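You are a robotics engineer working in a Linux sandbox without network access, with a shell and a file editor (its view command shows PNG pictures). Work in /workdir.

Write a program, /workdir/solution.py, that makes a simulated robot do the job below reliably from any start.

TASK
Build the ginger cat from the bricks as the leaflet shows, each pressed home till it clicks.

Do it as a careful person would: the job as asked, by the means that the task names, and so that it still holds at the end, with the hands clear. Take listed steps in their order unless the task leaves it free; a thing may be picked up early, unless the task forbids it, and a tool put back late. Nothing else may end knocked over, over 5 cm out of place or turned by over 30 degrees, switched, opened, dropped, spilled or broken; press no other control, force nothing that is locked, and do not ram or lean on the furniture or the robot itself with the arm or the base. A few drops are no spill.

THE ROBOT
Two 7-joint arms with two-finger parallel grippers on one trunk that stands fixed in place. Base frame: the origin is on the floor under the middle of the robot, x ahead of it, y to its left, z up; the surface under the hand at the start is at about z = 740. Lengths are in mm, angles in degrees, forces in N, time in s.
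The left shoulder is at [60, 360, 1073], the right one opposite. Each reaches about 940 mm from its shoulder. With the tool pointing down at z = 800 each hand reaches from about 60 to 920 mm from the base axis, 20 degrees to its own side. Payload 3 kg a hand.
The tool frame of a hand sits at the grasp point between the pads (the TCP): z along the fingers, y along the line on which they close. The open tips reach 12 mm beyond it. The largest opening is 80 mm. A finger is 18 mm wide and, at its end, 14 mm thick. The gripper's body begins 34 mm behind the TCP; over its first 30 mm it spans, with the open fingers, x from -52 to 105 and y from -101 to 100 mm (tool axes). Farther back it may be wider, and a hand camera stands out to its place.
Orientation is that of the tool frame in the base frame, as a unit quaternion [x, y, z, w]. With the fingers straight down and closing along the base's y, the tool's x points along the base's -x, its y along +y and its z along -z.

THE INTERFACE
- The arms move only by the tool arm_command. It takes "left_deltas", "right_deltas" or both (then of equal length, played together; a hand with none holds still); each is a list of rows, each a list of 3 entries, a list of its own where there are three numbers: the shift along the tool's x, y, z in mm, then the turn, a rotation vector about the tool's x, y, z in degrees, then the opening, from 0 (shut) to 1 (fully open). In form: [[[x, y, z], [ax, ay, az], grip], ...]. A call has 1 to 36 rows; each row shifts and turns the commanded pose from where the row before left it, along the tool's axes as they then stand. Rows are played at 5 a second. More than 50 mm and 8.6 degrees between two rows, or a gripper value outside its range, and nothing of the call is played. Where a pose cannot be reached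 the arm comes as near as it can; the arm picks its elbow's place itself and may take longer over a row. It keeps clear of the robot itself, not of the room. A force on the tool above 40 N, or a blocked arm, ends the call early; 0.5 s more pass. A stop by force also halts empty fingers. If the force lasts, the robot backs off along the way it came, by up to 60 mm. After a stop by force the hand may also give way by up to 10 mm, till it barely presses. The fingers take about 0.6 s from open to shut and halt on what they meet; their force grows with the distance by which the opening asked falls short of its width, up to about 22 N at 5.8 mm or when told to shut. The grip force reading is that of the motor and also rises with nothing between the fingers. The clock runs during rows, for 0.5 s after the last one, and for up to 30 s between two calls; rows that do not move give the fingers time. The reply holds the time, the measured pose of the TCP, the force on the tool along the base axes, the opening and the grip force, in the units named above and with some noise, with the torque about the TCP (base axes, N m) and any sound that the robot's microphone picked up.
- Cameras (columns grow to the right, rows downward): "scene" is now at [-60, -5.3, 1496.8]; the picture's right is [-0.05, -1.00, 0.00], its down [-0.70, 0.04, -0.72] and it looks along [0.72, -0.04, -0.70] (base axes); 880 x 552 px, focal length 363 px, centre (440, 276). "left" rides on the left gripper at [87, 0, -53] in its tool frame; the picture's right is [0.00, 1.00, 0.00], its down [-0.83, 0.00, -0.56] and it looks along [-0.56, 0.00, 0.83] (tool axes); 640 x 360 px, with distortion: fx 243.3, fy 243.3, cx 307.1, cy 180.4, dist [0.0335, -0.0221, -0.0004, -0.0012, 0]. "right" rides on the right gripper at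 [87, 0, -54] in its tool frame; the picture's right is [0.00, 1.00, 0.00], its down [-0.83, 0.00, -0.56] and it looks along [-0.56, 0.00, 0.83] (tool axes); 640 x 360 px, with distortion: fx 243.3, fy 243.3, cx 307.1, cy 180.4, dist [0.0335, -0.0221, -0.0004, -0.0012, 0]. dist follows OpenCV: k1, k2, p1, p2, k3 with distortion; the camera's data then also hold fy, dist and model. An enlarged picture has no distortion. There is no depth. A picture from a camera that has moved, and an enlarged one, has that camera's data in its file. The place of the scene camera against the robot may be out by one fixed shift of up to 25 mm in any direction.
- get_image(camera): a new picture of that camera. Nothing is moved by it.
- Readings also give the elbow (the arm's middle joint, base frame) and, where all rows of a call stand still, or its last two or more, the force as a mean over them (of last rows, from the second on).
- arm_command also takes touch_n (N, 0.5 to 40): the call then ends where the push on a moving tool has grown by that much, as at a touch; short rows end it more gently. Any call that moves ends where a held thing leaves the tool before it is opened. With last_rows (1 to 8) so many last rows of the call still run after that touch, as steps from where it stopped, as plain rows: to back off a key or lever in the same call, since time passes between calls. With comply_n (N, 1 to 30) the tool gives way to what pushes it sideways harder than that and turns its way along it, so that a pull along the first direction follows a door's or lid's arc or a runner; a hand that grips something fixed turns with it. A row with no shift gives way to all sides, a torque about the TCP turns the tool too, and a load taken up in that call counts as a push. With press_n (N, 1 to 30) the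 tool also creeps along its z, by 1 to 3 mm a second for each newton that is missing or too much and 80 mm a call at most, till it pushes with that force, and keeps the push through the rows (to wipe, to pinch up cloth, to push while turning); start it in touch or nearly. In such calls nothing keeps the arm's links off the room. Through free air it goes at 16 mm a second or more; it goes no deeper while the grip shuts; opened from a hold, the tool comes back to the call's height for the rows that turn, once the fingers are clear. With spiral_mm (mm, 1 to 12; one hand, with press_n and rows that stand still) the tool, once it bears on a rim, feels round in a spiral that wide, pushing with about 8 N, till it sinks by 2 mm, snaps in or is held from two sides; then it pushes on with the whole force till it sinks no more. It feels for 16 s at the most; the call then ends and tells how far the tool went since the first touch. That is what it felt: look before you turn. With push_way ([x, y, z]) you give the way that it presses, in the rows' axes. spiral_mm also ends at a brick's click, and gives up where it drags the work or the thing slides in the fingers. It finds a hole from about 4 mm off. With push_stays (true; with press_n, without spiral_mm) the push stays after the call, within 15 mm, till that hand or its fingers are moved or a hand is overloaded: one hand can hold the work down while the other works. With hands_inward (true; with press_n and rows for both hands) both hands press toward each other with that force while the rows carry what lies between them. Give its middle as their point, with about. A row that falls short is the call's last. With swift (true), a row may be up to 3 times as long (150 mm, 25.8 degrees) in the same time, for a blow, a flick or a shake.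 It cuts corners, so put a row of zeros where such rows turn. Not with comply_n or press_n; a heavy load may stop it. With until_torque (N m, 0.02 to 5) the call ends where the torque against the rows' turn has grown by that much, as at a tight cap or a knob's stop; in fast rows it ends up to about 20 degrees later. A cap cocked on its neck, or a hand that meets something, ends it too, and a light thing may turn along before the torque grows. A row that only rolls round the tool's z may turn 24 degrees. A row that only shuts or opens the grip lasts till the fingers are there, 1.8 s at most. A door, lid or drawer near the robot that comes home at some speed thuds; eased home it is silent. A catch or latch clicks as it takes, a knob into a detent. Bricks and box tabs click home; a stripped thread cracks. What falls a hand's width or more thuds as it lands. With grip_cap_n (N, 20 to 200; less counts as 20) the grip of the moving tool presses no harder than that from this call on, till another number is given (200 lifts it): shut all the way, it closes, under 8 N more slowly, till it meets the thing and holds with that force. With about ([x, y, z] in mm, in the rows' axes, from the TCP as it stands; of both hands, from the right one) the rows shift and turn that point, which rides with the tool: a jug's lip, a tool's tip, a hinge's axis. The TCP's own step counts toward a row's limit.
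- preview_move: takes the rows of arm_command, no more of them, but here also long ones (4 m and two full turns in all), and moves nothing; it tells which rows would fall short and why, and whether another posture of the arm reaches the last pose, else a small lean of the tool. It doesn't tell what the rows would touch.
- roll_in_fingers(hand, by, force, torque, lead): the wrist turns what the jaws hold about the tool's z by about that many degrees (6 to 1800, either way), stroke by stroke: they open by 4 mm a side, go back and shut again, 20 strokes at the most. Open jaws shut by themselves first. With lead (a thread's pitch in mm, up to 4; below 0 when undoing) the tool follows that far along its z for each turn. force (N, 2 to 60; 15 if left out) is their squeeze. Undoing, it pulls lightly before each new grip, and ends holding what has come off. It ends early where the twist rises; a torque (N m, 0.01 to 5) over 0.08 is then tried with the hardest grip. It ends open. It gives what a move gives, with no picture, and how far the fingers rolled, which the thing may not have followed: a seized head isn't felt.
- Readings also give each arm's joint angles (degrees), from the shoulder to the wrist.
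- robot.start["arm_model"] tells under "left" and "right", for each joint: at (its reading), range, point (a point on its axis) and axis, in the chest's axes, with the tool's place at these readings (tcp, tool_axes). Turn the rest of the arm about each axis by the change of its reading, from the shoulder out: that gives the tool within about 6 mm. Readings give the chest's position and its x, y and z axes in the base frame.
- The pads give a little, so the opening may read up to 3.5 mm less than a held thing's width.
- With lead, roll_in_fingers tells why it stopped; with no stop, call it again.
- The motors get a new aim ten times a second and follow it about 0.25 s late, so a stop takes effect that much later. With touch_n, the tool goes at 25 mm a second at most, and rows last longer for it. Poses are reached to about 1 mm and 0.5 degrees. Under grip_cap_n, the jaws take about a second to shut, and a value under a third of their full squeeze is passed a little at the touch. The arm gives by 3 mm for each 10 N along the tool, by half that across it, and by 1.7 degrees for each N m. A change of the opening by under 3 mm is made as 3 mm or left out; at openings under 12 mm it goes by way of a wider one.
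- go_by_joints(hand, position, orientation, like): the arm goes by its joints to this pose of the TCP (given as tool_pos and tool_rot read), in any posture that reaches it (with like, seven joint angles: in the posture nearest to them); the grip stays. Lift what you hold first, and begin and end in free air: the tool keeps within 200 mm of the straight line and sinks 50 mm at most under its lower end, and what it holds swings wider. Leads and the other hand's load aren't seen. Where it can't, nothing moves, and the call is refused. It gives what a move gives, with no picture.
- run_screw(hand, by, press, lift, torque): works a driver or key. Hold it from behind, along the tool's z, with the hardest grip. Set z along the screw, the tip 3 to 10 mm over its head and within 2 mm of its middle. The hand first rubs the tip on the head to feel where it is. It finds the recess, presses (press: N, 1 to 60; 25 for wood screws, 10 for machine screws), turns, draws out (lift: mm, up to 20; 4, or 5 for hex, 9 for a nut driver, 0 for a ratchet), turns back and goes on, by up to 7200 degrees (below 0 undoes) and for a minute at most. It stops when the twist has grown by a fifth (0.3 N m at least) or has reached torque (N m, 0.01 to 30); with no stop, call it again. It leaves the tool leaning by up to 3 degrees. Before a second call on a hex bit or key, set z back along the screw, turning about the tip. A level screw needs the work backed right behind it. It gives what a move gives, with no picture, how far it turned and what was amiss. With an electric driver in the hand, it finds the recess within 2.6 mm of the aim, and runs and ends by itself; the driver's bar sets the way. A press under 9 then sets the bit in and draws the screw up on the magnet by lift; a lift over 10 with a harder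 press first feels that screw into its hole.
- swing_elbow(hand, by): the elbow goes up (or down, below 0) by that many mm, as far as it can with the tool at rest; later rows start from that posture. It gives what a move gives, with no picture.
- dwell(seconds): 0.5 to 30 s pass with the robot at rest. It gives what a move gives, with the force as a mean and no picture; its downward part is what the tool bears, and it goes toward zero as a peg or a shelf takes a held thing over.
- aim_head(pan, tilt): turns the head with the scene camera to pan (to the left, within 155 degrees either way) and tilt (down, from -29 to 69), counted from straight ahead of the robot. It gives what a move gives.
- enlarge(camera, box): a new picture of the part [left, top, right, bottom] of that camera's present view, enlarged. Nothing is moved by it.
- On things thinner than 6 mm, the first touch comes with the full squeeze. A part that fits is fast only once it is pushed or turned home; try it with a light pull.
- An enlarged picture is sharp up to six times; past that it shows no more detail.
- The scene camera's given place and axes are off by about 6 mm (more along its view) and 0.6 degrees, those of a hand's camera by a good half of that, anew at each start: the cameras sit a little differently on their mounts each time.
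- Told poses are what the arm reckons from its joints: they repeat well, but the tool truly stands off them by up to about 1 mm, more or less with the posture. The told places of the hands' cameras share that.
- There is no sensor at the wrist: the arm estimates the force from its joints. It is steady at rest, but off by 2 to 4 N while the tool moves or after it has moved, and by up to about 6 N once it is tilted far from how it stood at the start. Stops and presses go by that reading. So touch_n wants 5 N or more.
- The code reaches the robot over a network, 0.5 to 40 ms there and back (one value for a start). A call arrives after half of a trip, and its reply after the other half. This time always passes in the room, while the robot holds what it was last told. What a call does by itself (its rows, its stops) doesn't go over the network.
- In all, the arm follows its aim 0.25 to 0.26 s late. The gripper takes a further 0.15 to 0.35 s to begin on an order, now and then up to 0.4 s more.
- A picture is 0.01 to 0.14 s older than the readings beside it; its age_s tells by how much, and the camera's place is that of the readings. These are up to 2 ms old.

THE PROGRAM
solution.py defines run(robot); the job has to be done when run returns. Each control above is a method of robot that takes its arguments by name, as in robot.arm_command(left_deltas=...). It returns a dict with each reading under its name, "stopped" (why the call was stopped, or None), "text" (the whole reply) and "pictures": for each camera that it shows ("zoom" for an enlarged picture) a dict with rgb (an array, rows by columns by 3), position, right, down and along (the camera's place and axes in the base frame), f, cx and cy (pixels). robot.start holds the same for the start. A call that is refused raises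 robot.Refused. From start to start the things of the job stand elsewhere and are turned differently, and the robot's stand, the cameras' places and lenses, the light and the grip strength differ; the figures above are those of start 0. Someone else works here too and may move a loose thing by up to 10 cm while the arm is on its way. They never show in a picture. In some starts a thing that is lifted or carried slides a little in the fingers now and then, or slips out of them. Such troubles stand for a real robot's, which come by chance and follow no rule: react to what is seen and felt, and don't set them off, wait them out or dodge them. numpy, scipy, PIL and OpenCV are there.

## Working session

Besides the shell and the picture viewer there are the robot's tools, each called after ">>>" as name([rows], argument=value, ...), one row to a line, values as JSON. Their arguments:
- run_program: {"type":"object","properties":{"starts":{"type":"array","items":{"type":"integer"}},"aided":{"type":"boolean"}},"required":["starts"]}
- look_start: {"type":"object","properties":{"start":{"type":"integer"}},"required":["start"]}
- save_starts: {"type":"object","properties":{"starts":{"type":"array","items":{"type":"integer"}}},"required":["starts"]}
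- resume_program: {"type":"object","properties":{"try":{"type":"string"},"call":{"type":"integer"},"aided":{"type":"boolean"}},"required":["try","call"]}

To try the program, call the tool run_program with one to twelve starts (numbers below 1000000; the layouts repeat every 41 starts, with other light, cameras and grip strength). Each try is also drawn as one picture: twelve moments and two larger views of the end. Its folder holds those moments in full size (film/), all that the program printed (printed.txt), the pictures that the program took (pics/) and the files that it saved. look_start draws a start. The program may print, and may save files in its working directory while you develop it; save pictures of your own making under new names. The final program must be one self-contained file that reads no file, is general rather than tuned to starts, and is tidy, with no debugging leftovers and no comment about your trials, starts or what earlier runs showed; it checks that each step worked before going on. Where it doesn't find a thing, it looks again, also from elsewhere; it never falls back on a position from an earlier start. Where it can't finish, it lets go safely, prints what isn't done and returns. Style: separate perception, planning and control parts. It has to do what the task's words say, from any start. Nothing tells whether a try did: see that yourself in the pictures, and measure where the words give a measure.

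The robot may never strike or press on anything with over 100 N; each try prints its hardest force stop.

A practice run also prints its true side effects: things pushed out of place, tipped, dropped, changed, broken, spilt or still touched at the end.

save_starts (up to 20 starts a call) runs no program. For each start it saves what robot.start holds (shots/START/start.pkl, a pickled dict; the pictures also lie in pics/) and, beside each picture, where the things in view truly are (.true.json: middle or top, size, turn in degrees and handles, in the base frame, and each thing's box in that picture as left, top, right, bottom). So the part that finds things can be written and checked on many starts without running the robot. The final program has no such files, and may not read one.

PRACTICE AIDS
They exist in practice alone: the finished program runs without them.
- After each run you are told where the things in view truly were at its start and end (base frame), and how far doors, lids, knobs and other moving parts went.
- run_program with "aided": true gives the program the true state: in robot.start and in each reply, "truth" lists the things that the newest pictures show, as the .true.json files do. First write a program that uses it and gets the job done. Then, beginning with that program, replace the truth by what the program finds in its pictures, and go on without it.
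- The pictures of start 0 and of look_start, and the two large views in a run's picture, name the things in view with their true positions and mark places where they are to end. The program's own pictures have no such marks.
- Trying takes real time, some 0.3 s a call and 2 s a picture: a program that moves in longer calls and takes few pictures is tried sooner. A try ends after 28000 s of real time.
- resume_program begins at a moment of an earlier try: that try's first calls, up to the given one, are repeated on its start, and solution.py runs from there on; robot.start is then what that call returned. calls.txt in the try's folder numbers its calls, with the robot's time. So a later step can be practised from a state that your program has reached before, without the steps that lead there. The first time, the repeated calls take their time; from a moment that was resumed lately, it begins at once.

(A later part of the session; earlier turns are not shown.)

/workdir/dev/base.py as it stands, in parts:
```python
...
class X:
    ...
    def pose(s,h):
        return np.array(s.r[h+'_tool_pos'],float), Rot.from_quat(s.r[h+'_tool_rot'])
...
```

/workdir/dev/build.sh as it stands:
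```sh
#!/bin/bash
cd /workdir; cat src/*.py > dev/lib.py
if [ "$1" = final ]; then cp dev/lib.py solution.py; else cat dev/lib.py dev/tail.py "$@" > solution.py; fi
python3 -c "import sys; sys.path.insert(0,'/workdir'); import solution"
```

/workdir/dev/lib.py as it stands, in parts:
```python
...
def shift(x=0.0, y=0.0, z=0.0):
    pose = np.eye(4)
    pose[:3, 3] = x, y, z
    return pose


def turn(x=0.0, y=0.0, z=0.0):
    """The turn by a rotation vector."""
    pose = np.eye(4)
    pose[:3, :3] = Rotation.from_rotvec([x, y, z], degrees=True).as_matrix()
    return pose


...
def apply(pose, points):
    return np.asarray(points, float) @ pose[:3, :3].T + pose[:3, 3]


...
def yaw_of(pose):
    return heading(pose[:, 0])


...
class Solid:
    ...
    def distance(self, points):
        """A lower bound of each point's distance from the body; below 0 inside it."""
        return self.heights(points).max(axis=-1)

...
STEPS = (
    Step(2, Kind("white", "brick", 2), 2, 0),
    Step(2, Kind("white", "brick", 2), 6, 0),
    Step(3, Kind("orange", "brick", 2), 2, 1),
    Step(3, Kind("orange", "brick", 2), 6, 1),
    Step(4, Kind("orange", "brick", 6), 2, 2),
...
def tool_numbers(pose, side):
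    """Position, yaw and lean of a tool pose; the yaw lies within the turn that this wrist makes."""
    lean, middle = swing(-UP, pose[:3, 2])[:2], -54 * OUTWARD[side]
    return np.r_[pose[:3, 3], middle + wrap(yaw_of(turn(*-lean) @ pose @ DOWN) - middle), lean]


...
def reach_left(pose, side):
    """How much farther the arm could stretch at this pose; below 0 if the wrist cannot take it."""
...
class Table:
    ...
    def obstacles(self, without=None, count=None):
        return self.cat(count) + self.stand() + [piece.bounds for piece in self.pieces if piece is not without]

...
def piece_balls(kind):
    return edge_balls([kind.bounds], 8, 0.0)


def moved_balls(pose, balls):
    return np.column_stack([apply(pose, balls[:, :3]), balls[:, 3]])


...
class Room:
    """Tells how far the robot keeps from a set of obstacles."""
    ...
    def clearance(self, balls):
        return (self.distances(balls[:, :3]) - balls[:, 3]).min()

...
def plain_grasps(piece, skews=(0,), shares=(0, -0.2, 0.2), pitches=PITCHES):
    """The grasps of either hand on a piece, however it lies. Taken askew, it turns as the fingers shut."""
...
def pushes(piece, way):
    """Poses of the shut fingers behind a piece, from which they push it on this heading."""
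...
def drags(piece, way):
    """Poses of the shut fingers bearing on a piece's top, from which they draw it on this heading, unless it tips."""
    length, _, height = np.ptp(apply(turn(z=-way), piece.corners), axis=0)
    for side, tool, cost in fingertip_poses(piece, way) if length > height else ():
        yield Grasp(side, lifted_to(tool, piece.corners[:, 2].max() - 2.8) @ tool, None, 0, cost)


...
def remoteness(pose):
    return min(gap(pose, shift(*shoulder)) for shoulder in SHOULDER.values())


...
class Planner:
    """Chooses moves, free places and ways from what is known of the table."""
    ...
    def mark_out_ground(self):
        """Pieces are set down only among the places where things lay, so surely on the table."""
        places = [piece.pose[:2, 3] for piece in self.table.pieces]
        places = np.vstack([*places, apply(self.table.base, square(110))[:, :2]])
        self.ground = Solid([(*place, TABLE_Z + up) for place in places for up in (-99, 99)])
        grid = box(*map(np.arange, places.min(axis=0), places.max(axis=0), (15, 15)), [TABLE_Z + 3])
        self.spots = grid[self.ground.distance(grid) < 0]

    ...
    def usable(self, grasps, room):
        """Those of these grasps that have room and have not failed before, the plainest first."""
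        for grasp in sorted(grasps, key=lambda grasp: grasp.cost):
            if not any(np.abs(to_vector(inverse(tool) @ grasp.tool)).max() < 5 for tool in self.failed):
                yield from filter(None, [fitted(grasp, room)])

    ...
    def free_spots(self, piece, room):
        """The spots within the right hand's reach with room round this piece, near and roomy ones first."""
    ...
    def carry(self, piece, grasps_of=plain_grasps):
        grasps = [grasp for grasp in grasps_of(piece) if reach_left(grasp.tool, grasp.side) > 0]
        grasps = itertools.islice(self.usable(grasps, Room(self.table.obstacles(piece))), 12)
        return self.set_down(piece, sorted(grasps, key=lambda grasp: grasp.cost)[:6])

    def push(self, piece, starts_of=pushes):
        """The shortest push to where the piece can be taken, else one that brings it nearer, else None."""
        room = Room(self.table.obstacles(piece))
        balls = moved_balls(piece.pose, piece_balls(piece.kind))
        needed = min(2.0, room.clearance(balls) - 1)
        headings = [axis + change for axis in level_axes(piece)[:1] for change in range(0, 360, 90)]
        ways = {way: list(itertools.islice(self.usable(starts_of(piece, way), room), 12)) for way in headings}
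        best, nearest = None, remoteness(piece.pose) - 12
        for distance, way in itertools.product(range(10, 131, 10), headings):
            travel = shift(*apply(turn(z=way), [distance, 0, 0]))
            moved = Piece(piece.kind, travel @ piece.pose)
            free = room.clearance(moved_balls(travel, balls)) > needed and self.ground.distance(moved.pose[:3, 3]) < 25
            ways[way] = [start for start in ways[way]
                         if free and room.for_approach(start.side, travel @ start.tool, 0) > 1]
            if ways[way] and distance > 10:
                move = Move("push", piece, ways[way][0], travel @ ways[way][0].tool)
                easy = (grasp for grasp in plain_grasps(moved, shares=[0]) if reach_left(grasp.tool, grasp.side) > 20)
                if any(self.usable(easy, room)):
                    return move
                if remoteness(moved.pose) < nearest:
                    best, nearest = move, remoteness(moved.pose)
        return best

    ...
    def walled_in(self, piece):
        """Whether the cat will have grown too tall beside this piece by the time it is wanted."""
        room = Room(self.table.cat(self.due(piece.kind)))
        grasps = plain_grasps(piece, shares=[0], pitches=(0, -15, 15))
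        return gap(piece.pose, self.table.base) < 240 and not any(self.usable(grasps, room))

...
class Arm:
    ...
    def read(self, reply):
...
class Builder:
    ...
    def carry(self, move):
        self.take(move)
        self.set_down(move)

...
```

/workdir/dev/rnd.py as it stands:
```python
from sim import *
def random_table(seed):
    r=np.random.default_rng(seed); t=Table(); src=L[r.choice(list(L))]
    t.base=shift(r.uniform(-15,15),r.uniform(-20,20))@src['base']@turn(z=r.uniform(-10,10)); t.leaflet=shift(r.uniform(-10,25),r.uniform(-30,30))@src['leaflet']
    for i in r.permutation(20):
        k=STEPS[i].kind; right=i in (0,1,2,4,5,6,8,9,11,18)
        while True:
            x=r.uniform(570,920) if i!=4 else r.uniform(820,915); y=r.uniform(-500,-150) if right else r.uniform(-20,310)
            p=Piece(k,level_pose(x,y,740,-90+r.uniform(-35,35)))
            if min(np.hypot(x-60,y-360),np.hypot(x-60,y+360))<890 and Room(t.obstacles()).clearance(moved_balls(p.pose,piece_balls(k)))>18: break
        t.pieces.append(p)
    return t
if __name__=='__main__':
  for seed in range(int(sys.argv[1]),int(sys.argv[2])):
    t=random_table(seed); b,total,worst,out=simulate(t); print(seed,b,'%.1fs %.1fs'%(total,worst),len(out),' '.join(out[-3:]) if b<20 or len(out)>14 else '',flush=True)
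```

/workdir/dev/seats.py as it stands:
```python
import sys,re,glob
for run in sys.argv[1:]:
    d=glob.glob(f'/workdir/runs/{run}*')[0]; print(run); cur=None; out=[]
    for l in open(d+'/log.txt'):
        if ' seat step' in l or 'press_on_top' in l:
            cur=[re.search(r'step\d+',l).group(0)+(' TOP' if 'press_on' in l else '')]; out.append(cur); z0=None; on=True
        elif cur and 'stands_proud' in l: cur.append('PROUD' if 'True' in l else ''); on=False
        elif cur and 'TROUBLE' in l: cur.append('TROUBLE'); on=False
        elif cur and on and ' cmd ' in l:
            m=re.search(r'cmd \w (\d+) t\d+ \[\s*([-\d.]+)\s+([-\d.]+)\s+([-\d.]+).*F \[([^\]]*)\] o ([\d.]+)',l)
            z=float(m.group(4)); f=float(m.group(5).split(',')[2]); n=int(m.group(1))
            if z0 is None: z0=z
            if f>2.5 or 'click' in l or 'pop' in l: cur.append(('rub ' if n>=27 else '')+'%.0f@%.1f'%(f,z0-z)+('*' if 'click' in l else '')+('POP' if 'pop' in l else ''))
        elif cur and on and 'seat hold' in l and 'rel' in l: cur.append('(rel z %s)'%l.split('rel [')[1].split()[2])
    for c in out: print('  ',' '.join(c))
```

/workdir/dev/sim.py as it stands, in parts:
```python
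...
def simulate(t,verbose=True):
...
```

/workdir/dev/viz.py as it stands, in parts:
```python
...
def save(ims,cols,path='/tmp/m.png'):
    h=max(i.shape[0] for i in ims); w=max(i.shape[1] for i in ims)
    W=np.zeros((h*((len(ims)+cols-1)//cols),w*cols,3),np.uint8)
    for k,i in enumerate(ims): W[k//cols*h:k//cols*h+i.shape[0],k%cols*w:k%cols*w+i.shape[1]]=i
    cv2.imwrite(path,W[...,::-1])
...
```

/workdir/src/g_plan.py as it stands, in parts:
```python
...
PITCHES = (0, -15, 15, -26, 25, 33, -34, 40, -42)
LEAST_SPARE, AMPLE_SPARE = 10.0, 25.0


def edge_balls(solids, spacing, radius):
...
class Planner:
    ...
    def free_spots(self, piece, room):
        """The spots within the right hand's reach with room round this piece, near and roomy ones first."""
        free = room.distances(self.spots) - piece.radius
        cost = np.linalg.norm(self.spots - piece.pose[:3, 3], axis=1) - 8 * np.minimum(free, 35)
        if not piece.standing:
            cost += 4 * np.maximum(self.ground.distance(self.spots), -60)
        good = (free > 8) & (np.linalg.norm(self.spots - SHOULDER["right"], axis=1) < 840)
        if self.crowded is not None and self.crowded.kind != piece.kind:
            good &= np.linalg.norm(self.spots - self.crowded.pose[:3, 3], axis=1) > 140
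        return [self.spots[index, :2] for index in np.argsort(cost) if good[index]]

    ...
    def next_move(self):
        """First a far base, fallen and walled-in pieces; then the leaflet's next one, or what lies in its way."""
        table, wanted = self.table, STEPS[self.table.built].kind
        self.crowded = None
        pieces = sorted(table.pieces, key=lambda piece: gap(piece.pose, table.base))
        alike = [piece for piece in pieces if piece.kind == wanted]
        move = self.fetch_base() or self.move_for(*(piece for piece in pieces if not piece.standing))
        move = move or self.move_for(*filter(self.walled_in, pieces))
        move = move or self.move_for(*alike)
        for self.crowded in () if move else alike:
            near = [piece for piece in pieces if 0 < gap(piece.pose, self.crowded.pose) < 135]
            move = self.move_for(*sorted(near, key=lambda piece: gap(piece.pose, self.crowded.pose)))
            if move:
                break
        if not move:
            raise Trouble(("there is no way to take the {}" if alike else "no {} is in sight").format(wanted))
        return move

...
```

```bash
cd /workdir/dev; grep -o "FAIL.*" /tmp/r4.txt; cat > t33.py <<'E'
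from rnd import *
import lib
for seed in (25,82):
    t=random_table(seed); p=[p for p in t.pieces if p.kind==STEPS[17].kind][0]
    print(seed,p.pose[:3,3],yaw_of(p.pose),remoteness(p.pose),'leaflet',t.leaflet[:3,3],yaw_of(t.leaflet),'base',t.base[:3,3],yaw_of(t.base))
    b,total,worst,out=simulate(t); print(b,out)
    p=[p for p in t.pieces if p.kind==STEPS[17].kind][0]; print(p.pose[:3,3],remoteness(p.pose),[(str(q.kind),q.pose[:2,3].round()) for q in t.pieces])
    P=Planner(t); P.mark_out_ground(); room=Room(t.obstacles(p))
    for skew in (0,-12,12,-24,24):
      for share in (0,-.2,.2,-.36,.36):
        gs=[g for g in plain_grasps(p,(skew,),(share,)) if reach_left(g.tool,g.side)>0]
        n=len(gs); gs=list(P.usable(gs,room))
        if n: print(skew,share,n,[(g.side,tool_numbers(g.tool,g.side).round().tolist(),round(reach_left(g.tool,g.side))) for g in gs[:3]])
E
python3 t33.py
```

```text
FAIL no orange 2x2 slope is in sight
FAIL no white 2x2 brick is in sight
FAIL no orange 2x2 slope is in sight
25 [884.14  39.25 740.  ] -105.76736530771112 884.3580633139836 leaflet [1026.19 -191.22  740.  ] -6.837487806771005 base [ 681.49 -109.83  740.  ] -58.35147644308491
17 ['3:carry(orange 2x2 brick l 0 62mm)', '4:carry(orange 2x6 brick r -15 180mm)', '9:carry(orange 2x2 tile r -15 58mm)', '10:carry(white 2x4 brick l 15 179mm)', '11:carry(brown 1x2 brick r 0 27mm)', '12:carry(orange 2x2 brick l 0 180mm)', '13:carry(orange 1x2 brick l 0 216mm)', '15:carry(green 1x2 brick l 0 190mm)', '17:push(orange 2x4 plate l 40 90mm)', 'FAIL there is no way to take the orange 2x4 plate']
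[859.69 -47.36 740.  ] 858.6256119413498 [('orange 2x2 slope', array([ 711., -434.])), ('orange 2x2 slope', array([705., 264.])), ('orange 2x4 plate', array([860., -47.]))]
0 0 2 []
0 -0.2 3 []
0 0.2 3 []
0 -0.36 3 []
0 0.36 3 []
-12 0 1 []
-12 -0.2 2 []
-12 -0.36 2 []
-24 0 2 []
-24 -0.2 2 []
-24 0.2 1 []
-24 -0.36 3 []
82 [873.41   7.66 740.  ] -108.16876658755035 886.4424811435837 leaflet [ 964.34 -184.21  740.  ] -15.13 base [ 798.31 -138.97  740.  ] -61.93709174081957
17 ['0:carry*(orange 2x2 slope l 25 162mm)', '3:carry(orange 2x2 brick l 15 208mm)', '4:push(orange 2x6 brick r -15 20mm)', '4:carry(orange 2x6 brick r 25 77mm)', '5:carry(white 2x2 brick r -26 79mm)', '7:carry(orange 2x3 brick l 0 41mm)', '12:carry(orange 2x2 brick l 0 178mm)', '14:carry(green 1x2 brick l -15 53mm)', '14:push*(orange 2x4 plate l 40 30mm)', '15:carry(green 1x2 brick l 0 79mm)', '16:carry(white 1x2 brick l 0 128mm)', 'FAIL there is no way to take the orange 2x4 plate']
[864.06 -20.84 740.  ] 872.6593633051185 [('orange 2x2 slope', array([ 627., -233.])), ('orange 2x2 slope', array([701.,  30.])), ('orange 2x4 plate', array([864., -21.]))]
0 -0.36 1 []
0 0.36 1 []
-12 -0.2 1 []
-12 -0.36 2 []
-24 0 1 []
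-24 -0.2 2 []
-24 -0.36 2 []
```

```bash
cd /workdir/dev; cat /tmp/r1.txt /tmp/r2.txt /tmp/r3.txt | awk '{n+=$5; t+=$3} END {print n/NR, t/NR}'; sed -i 's/return gap(piece.pose, self.table.base) < 240 and not any(self.usable(grasps, room))/return not any(self.usable(grasps, room))/' lib.py; (python3 rnd.py 0 45 > /tmp/q1.txt & python3 rnd.py 45 90 > /tmp/q2.txt ; wait); cat /tmp/q1.txt /tmp/q2.txt | awk '$2<20 || $5>14' | cut -c1-260; cat /tmp/q1.txt /tmp/q2.txt | awk '{n+=$5; t+=$3} END {print n/NR, t/NR}'; python3 sim.py | cut -c1-200
```

```text
10.6556 3.34222
16 20 12.1s 2.4s 15 15:carry(green 1x2 brick l 0 148mm) 16:carry(white 1x2 brick l 0 146mm) 17:carry(orange 2x4 plate l 0 151mm)
32 20 7.7s 1.5s 17 15:carry(green 1x2 brick l 0 89mm) 16:carry(white 1x2 brick l 0 118mm) 17:carry(orange 2x4 plate l 0 178mm)
82 17 15.7s 1.8s 12 15:carry(green 1x2 brick l 0 79mm) 16:carry(white 1x2 brick l 0 128mm) FAIL there is no way to take the orange 2x4 plate
10.7444 2.78556
0 20 1.4s 0.2s 7 0:carry*(orange 2x2 slope r 25 90mm) 3:carry(orange 2x2 brick l -15 201mm) 10:carry(white 2x4 brick l 0 185mm) 12:carry(orange 2x2 brick l 0 118mm) 16:carry(white 1x2 brick l 0 56mm) 
1 0 41.3s 1.1s 60 0:carry*(orange 2x2 brick l 0 201mm) 0:push*(orange 2x2 brick l 33 20mm) 0:carry*(orange 2x2 brick l 25 262mm) 0:push*(orange 2x6 brick r 25 30mm) 0:push*(orange 2x4 plate l 33 20mm)
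2 19 1.2s 0.1s 9 3:carry(orange 2x2 brick l 0 103mm) 4:carry(orange 2x6 brick r -15 261mm) 7:carry(orange 2x3 brick l 0 53mm) 10:carry(white 2x4 brick l 0 121mm) 12:carry(orange 2x2 brick l 15 202mm) 
3 5 0.9s 0.5s 3 0:push*(orange 2x6 brick r 25 30mm) 3:carry(orange 2x2 brick l 0 175mm) FAIL no white 2x2 brick is in sight
4 20 2.0s 0.6s 9 0:carry*(orange 2x3 brick r -15 167mm) 0:push*(orange 2x6 brick r 33 70mm) 3:carry(orange 2x2 brick l 0 44mm) 4:carry(orange 2x6 brick r 0 297mm) 10:carry(white 2x4 brick l 0 147mm) 1
5 20 2.4s 0.6s 9 0:push*(orange 2x6 brick r 33 70mm) 3:carry(orange 2x2 brick l 0 89mm) 4:push(orange 2x6 brick r 0 30mm) 10:carry(white 2x4 brick l -15 147mm) 12:carry(orange 2x2 brick l 0 150mm) 16:
6 20 1.2s 0.1s 7 0:carry*(orange 2x3 brick r 33 98mm) 0:carry*(orange 2x4 plate l -26 470mm) 4:carry(orange 2x6 brick r -15 27mm) 5:carry(white 2x2 brick r 15 47mm) 10:carry(white 2x4 brick l 0 164mm)
7 20 1.1s 0.1s 7 3:carry(orange 2x2 brick l 0 102mm) 10:carry(white 2x4 brick l 0 162mm) 12:carry(orange 2x2 brick l 0 100mm) 15:carry(green 1x2 brick l 0 33mm) 16:carry(white 1x2 brick l 0 147mm) 17:
8 20 2.4s 0.6s 13 0:push*(orange 2x2 brick l 40 50mm) 0:carry*(orange 2x2 brick l 25 259mm) 4:carry(orange 2x6 brick r -15 123mm) 6:carry(brown 2x2 brick r -15 48mm) 10:carry(white 2x4 brick l 0 235mm
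9 20 1.8s 0.5s 9 0:carry*(brown 2x2 brick r 25 96mm) 0:push*(orange 2x6 brick r 25 40mm) 3:carry(orange 2x2 brick l 0 232mm) 10:carry(white 2x4 brick l 0 203mm) 11:carry(brown 1x2 brick r 0 10mm) 12:c
10 19 2.1s 0.5s 10 0:carry*(orange 2x3 brick l 33 296mm) 0:carry*(orange 2x4 plate l 25 297mm) 0:push*(orange 2x6 brick r 15 20mm) 3:carry(orange 2x2 brick l 0 87mm) 10:carry(white 2x4 brick l 0 183mm
11 20 2.0s 0.6s 10 0:carry*(orange 2x2 brick l 33 213mm) 0:carry*(orange 2x2 slope r 25 98mm) 0:push*(orange 2x6 brick r 33 40mm) 4:carry(orange 2x6 brick r -15 274mm) 7:carry(orange 2x3 brick l -15 1
13 20 1.1s 0.1s 7 3:carry(orange 2x2 brick l 0 62mm) 10:carry(white 2x4 brick l -15 154mm) 12:carry(orange 2x2 brick l 0 167mm) 15:carry(green 1x2 brick l 0 118mm) 16:carry(white 1x2 brick l 0 141mm) 
14 20 1.9s 0.7s 9 3:carry(orange 2x2 brick l -15 54mm) 4:push(orange 2x6 brick r -15 20mm) 4:carry(orange 2x6 brick r 0 222mm) 10:carry(white 2x4 brick l -15 235mm) 12:carry(orange 2x2 brick l 0 88mm)
15 20 1.1s 0.1s 6 0:carry*(orange 2x2 brick l 25 257mm) 10:carry(white 2x4 brick l 0 135mm) 12:carry(orange 2x2 brick l 0 86mm) 16:carry(white 1x2 brick l 0 110mm) 17:carry(orange 2x4 plate l 0 227mm)
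```

```bash
cd /workdir/dev; python3 sim.py 1 | cut -c1-900
```

```text
1 0 47.1s 1.1s 60 0:carry*(orange 2x2 brick l 0 201mm) 0:push*(orange 2x2 brick l 33 20mm) 0:carry*(orange 2x2 brick l 25 262mm) 0:push*(orange 2x6 brick r 25 30mm) 0:push*(orange 2x4 plate l 33 20mm) 0:push*(orange 2x4 plate l 25 20mm) 0:push*(orange 2x4 plate l -26 20mm) 0:push*(orange 2x4 plate l 25 20mm) 0:push*(orange 2x4 plate l -26 20mm) 0:push*(orange 2x4 plate l 25 20mm) 0:push*(orange 2x4 plate l -26 20mm) 0:push*(orange 2x4 plate l 25 20mm) 0:push*(orange 2x4 plate l -26 20mm) 0:push*(orange 2x4 plate l 25 20mm) 0:push*(orange 2x4 plate l -26 20mm) 0:push*(orange 2x4 plate l 25 20mm) 0:push*(orange 2x4 plate l -26 20mm) 0:push*(orange 2x4 plate l 25 20mm) 0:push*(orange 2x4 plate l -26 20mm) 0:push*(orange 2x4 plate l 25 20mm) 0:push*(orange 2x4 plate l -26 20mm) 0:push*(orange 2x4 plate l 25 20mm) 0:push*(orange 2x4 plate l -26 20mm) 0:push*(orange 2x4 plate l 25 20mm) 0:push
```

```bash
cd /workdir; python3 - <<'E'
p='src/g_plan.py'; s=open(p).read()
s=s.replace('''    def push(self, piece, starts_of=pushes):
        """The shortest push to where the piece can be taken, else one that brings it nearer, else None."""
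''','''    def easily_taken(self, piece, room):
        easy = (grasp for grasp in plain_grasps(piece, shares=[0]) if reach_left(grasp.tool, grasp.side) > 20)
        return any(self.usable(easy, room))

    def push(self, piece, starts_of=pushes):
        """The shortest push that frees a piece for the fingers, else one that brings it nearer, else None."""
''')
s=s.replace('''        best, nearest = None, remoteness(piece.pose) - 12
''','''        best, nearest, stuck = None, remoteness(piece.pose) - 12, not self.easily_taken(piece, room)
''')
s=s.replace('''                easy = (grasp for grasp in plain_grasps(moved, shares=[0]) if reach_left(grasp.tool, grasp.side) > 20)
                if any(self.usable(easy, room)):
                    return move
''','''                if stuck and self.easily_taken(moved, room):
                    return move
''')
open(p,'w').write(s)
E
dev/build.sh; cd dev; for lim in 240 300; do ( mkdir -p /tmp/w$lim/dev; cp *.py /tmp/w$lim/dev; ln -sfn /workdir/data /tmp/w$lim/data; cd /tmp/w$lim/dev; sed -i "s/self.table.base) < 240 and/self.table.base) < $lim and/" lib.py; python3 sim.py > /tmp/s$lim.txt; timeout 520 python3 rnd.py 0 200 > /tmp/q$lim.txt ) & done; wait; for lim in 240 300; do echo $lim; cut -d' ' -f1-5 /tmp/s$lim.txt | tr '\n' ';'; echo; awk '$2<20 || $5>16' /tmp/q$lim.txt | cut -c1-220; awk '{n+=$5; t+=$3} END {print NR, n/NR, t/NR}' /tmp/q$lim.txt; done
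```

```text
240
0 20 1.2s 0.1s 7;1 20 3.1s 1.3s 10;2 19 1.1s 0.1s 9;3 5 0.8s 0.6s 3;4 20 2.1s 0.7s 9;5 20 2.3s 0.7s 9;6 20 1.1s 0.2s 7;7 20 0.9s 0.1s 7;8 20 2.3s 0.7s 13;9 20 1.7s 0.6s 9;10 19 2.0s 0.6s 10;11 20 1.7s 0.5s 10;13 20 1.2s 0.1s 7;14 20 2.0s 0.9s 9;15 20 1.1s 0.1s 6;
25 17 1.4s 0.3s 10 15:carry(green 1x2 brick l 0 190mm) 17:push(orange 2x4 plate l 40 90mm) FAIL there is no way to take the orange 2x4 plate
32 20 4.3s 1.1s 17 17:carry(orange 2x4 plate l 0 178mm) 18:carry(orange 2x2 slope l 0 15mm) 19:carry(orange 2x2 slope r -26 93mm)
82 17 16.6s 1.9s 12 15:carry(green 1x2 brick l 0 79mm) 16:carry(white 1x2 brick l 0 128mm) FAIL there is no way to take the orange 2x4 plate
197 4 8.8s 2.3s 4 0:carry*(red 2x2 plate r 25 233mm) 4:carry*(brown 1x2 brick r 0 30mm) FAIL there is no way to take the orange 2x6 brick
200 10.74 2.0805
300
0 20 1.3s 0.1s 7;1 20 3.3s 1.2s 10;2 19 1.5s 0.1s 9;3 5 0.9s 0.6s 3;4 20 2.0s 0.7s 9;5 20 2.6s 0.8s 9;6 20 1.2s 0.1s 7;7 20 1.1s 0.1s 7;8 20 2.5s 0.8s 13;9 20 2.0s 0.7s 9;10 19 2.1s 0.6s 10;11 20 2.1s 0.6s 10;13 20 1.3s 0.1s 7;14 20 2.1s 0.8s 9;15 20 1.2s 0.1s 6;
32 20 7.4s 1.5s 17 15:carry(green 1x2 brick l 0 89mm) 16:carry(white 1x2 brick l 0 118mm) 17:carry(orange 2x4 plate l 0 178mm)
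82 17 17.2s 2.1s 12 15:carry(green 1x2 brick l 0 79mm) 16:carry(white 1x2 brick l 0 128mm) FAIL there is no way to take the orange 2x4 plate
145 20 3.2s 0.8s 17 15:carry(green 1x2 brick l 0 213mm) 17:carry(orange 2x4 plate l 0 39mm) 19:carry(orange 2x2 slope l 0 142mm)
197 4 8.5s 2.2s 4 0:carry*(red 2x2 plate r 25 233mm) 4:carry*(brown 1x2 brick r 0 30mm) FAIL there is no way to take the orange 2x6 brick
200 10.77 2.33
```

```bash
cd /workdir; sed -i "s/self.table.base) < 240 and/self.table.base) < 300 and/" src/g_plan.py; dev/build.sh; cd dev; cat > t33.py <<'E'
from rnd import *
import lib
ims=[]
for seed,k in ((197,4),(82,17)):
    t=random_table(seed); p=[p for p in t.pieces if p.kind==STEPS[k].kind][0]
    print(seed,p.pose[:3,3],yaw_of(p.pose),remoteness(p.pose),'leaflet',t.leaflet[:3,3],yaw_of(t.leaflet),'base',t.base[:3,3],yaw_of(t.base))
    b,total,worst,out=simulate(t); print(b,out)
    p=[p for p in t.pieces if p.kind==STEPS[k].kind][0]; print(p.pose[:3,3],remoteness(p.pose))
    P=Planner(t); P.mark_out_ground(); room=Room(t.obstacles(p))
    for way in range(0,360,30):
        print(way,len(list(P.usable(drags(p,way),room))),len(list(P.usable(pushes(p,way),room))),end='; ')
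    im=np.full((900,700,3),255,np.uint8)
    for s in t.obstacles():
        c=cv2.convexHull(np.array([[x-450,400-y] for x,y,_ in s.corners],np.int32)); cv2.polylines(im,[c],True,(0,0,0))
    c=cv2.convexHull(np.array([[x-450,400-y] for x,y,_ in p.corners],np.int32)); cv2.polylines(im,[c],True,(255,0,0),2)
    ims.append(im)
save(ims,2)
E
python3 t33.py
```

```text
197 [ 845.81 -177.65  740.  ] -87.49220753302615 806.6873869061678 leaflet [1053.62  -18.63  740.  ] 2.2400000000000007 base [ 758.53 -123.84  740.  ] -109.64524120963202
4 ['0:carry*(brown 1x2 brick r 15 76mm)', '0:carry*(red 2x2 plate r 25 233mm)', '4:carry*(brown 1x2 brick r 0 30mm)', 'FAIL there is no way to take the orange 2x6 brick']
[ 845.81 -177.65  740.  ] 806.6873869061678
0 50 31; 30 47 40; 60 58 54; 90 46 71; 120 54 40; 150 62 26; 180 50 21; 210 47 18; 240 58 10; 270 46 5; 300 54 26; 330 62 34; 82 [873.41   7.66 740.  ] -108.16876658755035 886.4424811435837 leaflet [ 964.34 -184.21  740.  ] -15.13 base [ 798.31 -138.97  740.  ] -61.93709174081957
17 ['0:carry*(orange 2x2 slope l 25 162mm)', '0:push*(orange 2x6 brick r -15 20mm)', '3:carry(orange 2x2 brick l 15 208mm)', '4:carry(orange 2x6 brick r 25 77mm)', '5:carry(white 2x2 brick r -26 79mm)', '7:carry(orange 2x3 brick l 0 41mm)', '12:carry(orange 2x2 brick l 0 178mm)', '14:carry(green 1x2 brick l -15 53mm)', '14:push*(orange 2x4 plate l 40 30mm)', '15:carry(green 1x2 brick l 0 79mm)', '16:carry(white 1x2 brick l 0 128mm)', 'FAIL there is no way to take the orange 2x4 plate']
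[864.06 -20.84 740.  ] 872.6593633051185
0 0 1; 30 0 0; 60 0 0; 90 0 0; 120 0 0; 150 0 0; 180 0 0; 210 0 0; 240 0 0; 270 0 3; 300 0 2; 330 0 1; 
```

View /tmp/m.png

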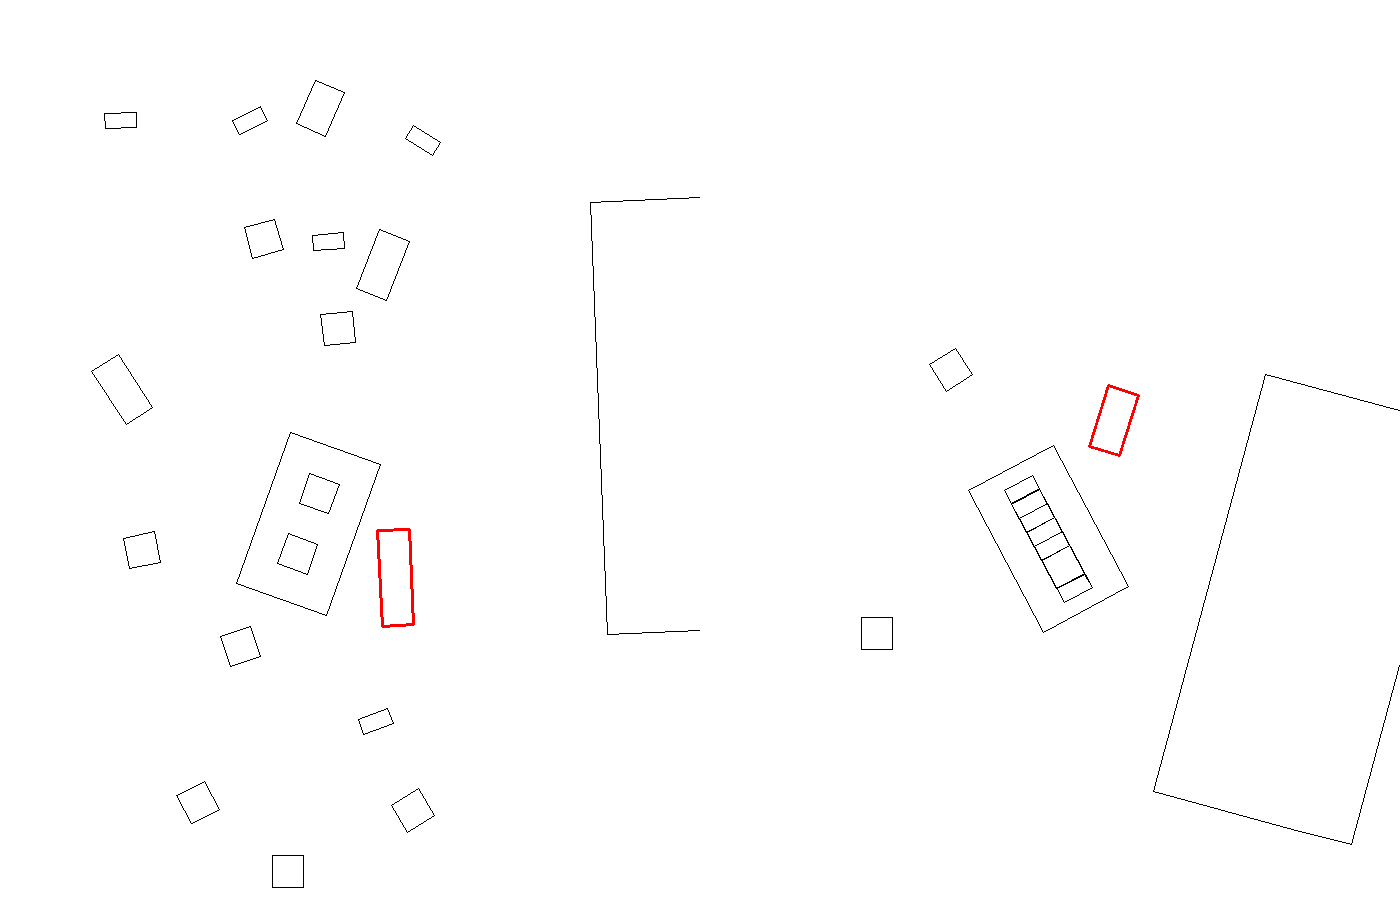

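```bash
cd /workdir/dev; cat > t34.py <<'E'
from rnd import *
t=random_table(197); P=Planner(t); P.mark_out_ground()
p=[p for p in t.pieces if p.kind==STEPS[4].kind][0]
print('walled',P.walled_in(p))
simulate(t)
room=Room(t.obstacles(p))
print('easy',P.easily_taken(p,room))
gs=[g for g in plain_grasps(p) if reach_left(g.tool,g.side)>0]; gs=list(P.usable(gs,room))
print([(g.side,tool_numbers(g.tool,g.side).round().tolist(),round(g.cost),round(reach_left(g.tool,g.side))) for g in gs[:12]])
sp=P.free_spots(p,room); print(len(sp),sp[:5])
print(P.carry(p)); m=P.push(p); print(m); m=P.push(p,drags); print(m)
balls=moved_balls(p.pose,piece_balls(p.kind)); print(room.clearance(balls))
for d in range(10,131,10):
    tr=shift(*apply(turn(z=-87.5),[d,0,0])); print(d,room.clearance(moved_balls(tr,balls)),P.ground.distance((tr@p.pose)[:3,3]),remoteness(tr@p.pose))
E
python3 t34.py
```

```text
walled True
easy False
[]
80 [array([ 720.54, -336.56]), array([ 735.54, -351.56]), array([ 735.54, -366.56]), array([675.54,  38.44]), array([ 735.54, -336.56])]
None
None
None
19.69380835619984
10 23.463365758790246 -58.428160125460636 804.914015821958
20 27.232923161380427 -56.7077427815301 803.2612311942862
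30 31.00248056397095 -54.98732543759945 801.7297787988733
40 34.11011762304702 -53.26690809366892 800.3203551616189
50 27.020929645515025 -51.54649074973838 799.0336060261479
60 19.93174166798292 -49.82607340580785 797.8701249152514
70 10.417934786071328 -48.105656061877426 796.8304517934844
80 3.3287468085393357 -46.149506731850806 795.9150718377798
90 -3.9138160360107577 -43.587512922865926 795.1244143224807
100 0.0 -41.025519113881046 794.4588516246749
110 0.0 -38.463525304896166 793.9186983551444
120 0.0 -35.901531495911286 793.5042106196138
130 0.0 -33.33953768692629 793.2155854143224
```

```bash
cd /workdir; python3 - <<'E'
p='src/g_plan.py'; s=open(p).read()
s=s.replace('''self.crowded.pose[:3, 3], axis=1) > 140''','''self.crowded.pose[:3, 3], axis=1) > NEARBY + 5''')
s=s.replace('''self.crowded.pose) < 135]''','''self.crowded.pose) < NEARBY]''')
s=s.replace('''LEAST_SPARE, AMPLE_SPARE = 10.0, 25.0
''','''LEAST_SPARE, AMPLE_SPARE = 10.0, 25.0
NEARBY = 160.0
''')
open(p,'w').write(s)
E
dev/build.sh; cd dev; (timeout 550 python3 rnd.py 0 200 > /tmp/q1.txt & timeout 550 python3 rnd.py 200 400 > /tmp/q2.txt; wait);  cat /tmp/q1.txt /tmp/q2.txt | awk '$2<20 || $5>17' | cut -c1-220; cat /tmp/q1.txt /tmp/q2.txt | awk '{n+=$5; t+=$3} END {print NR, n/NR, t/NR}'
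```

```text
82 17 16.1s 2.0s 12 15:carry(green 1x2 brick l 0 79mm) 16:carry(white 1x2 brick l 0 128mm) FAIL there is no way to take the orange 2x4 plate
329 4 7.8s 2.1s 4 0:push*(orange 2x6 brick r 25 20mm) 4:carry*(white 2x2 brick r 15 151mm) FAIL there is no way to take the orange 2x6 brick
400 10.765 2.16075
```

```bash
cd /workdir; grep -n "NEARBY\|easily_taken\|< 300" src/*.py; awk 'length>120 {print FILENAME": "FNR}' src/*.py; cd dev; sed -i 's/for seed,k in ((197,4),(82,17))/for seed,k in ((329,4),)/' t33.py; python3 t33.py
```

```text
src/g_plan.py:14:NEARBY = 160.0
src/g_plan.py:346:            good &= np.linalg.norm(self.spots - self.crowded.pose[:3, 3], axis=1) > NEARBY + 5
src/g_plan.py:377:    def easily_taken(self, piece, room):
src/g_plan.py:388:        best, nearest, stuck = None, remoteness(piece.pose) - 12, not self.easily_taken(piece, room)
src/g_plan.py:397:                if stuck and self.easily_taken(moved, room):
src/g_plan.py:446:        return gap(piece.pose, self.table.base) < 300 and not any(self.usable(grasps, room))
src/g_plan.py:458:            near = [piece for piece in pieces if 0 < gap(piece.pose, self.crowded.pose) < NEARBY]
329 [ 899.22 -179.15  740.  ] -82.99241004253106 858.4882465110554 leaflet [ 966.2  -197.81  740.  ] -15.13 base [ 780.69 -140.06  740.  ] -61.778822553539584
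4 ['0:carry*(orange 2x3 brick l 33 217mm)', '0:push*(orange 2x6 brick r 25 20mm)', '4:carry*(white 2x2 brick r 15 151mm)', 'FAIL there is no way to take the orange 2x6 brick']
[ 879.37 -181.59  740.  ] 838.5710149170817
0 12 9; 30 14 11; 60 13 13; 90 13 24; 120 14 14; 150 14 3; 180 12 2; 210 14 2; 240 13 2; 270 13 2; 300 14 5; 330 14 8; 
```

```bash
cd /workdir; dev/build.sh; cat dev/chk.sh; cat dev/ends.py
```

```text
#!/bin/bash
cd /workdir
for d in runs/$1*; do n=$(basename $d); echo "== $n clicks $(grep -o ' click' $d/log.txt | wc -l) pops $(grep -c ' pop' $d/log.txt) thud $(grep -c 'thud' $d/log.txt)"; python3 dev/seats.py $n | grep "rel z\|POP\|TOP\|PROUD" | cut -c1-150; grep "TROUBLE\|REFUSED" $d/log.txt | sed -E 's/ +/ /g' | cut -c1-120; done
import sys,glob; sys.path.insert(0,'/workdir/dev')
from viz import *
ims=[]
for d in sorted(glob.glob(f'/workdir/runs/{sys.argv[1]}*')):
    f=sorted(glob.glob(d+'/film/*.png'))[-1]; im=np.array(Image.open(f).convert('RGB'))
    r,g,b=[im[...,i].astype(int) for i in range(3)]
    m=(g>1.5*r)&(g>1.2*b)&(g>25); m[:int(.25*m.shape[0])]=0; m[int(.6*m.shape[0]):]=0; m[:,:int(.35*m.shape[1])]=0; m[:,int(.7*m.shape[1]):]=0
    c=centre_of(blobs(widen(m,2),5)[0]).astype(int); s=im.shape[1]/880
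    crop=im[max(c[1]-int(55*s),0):c[1]+int(25*s),c[0]-int(50*s):c[0]+int(50*s)]
    crop=cv2.resize(crop,(320,256),interpolation=cv2.INTER_CUBIC); cv2.putText(crop,d.split('start')[-1],(5,20),0,0.6,(255,255,0),2); ims.append(crop)
save(ims,4)
```

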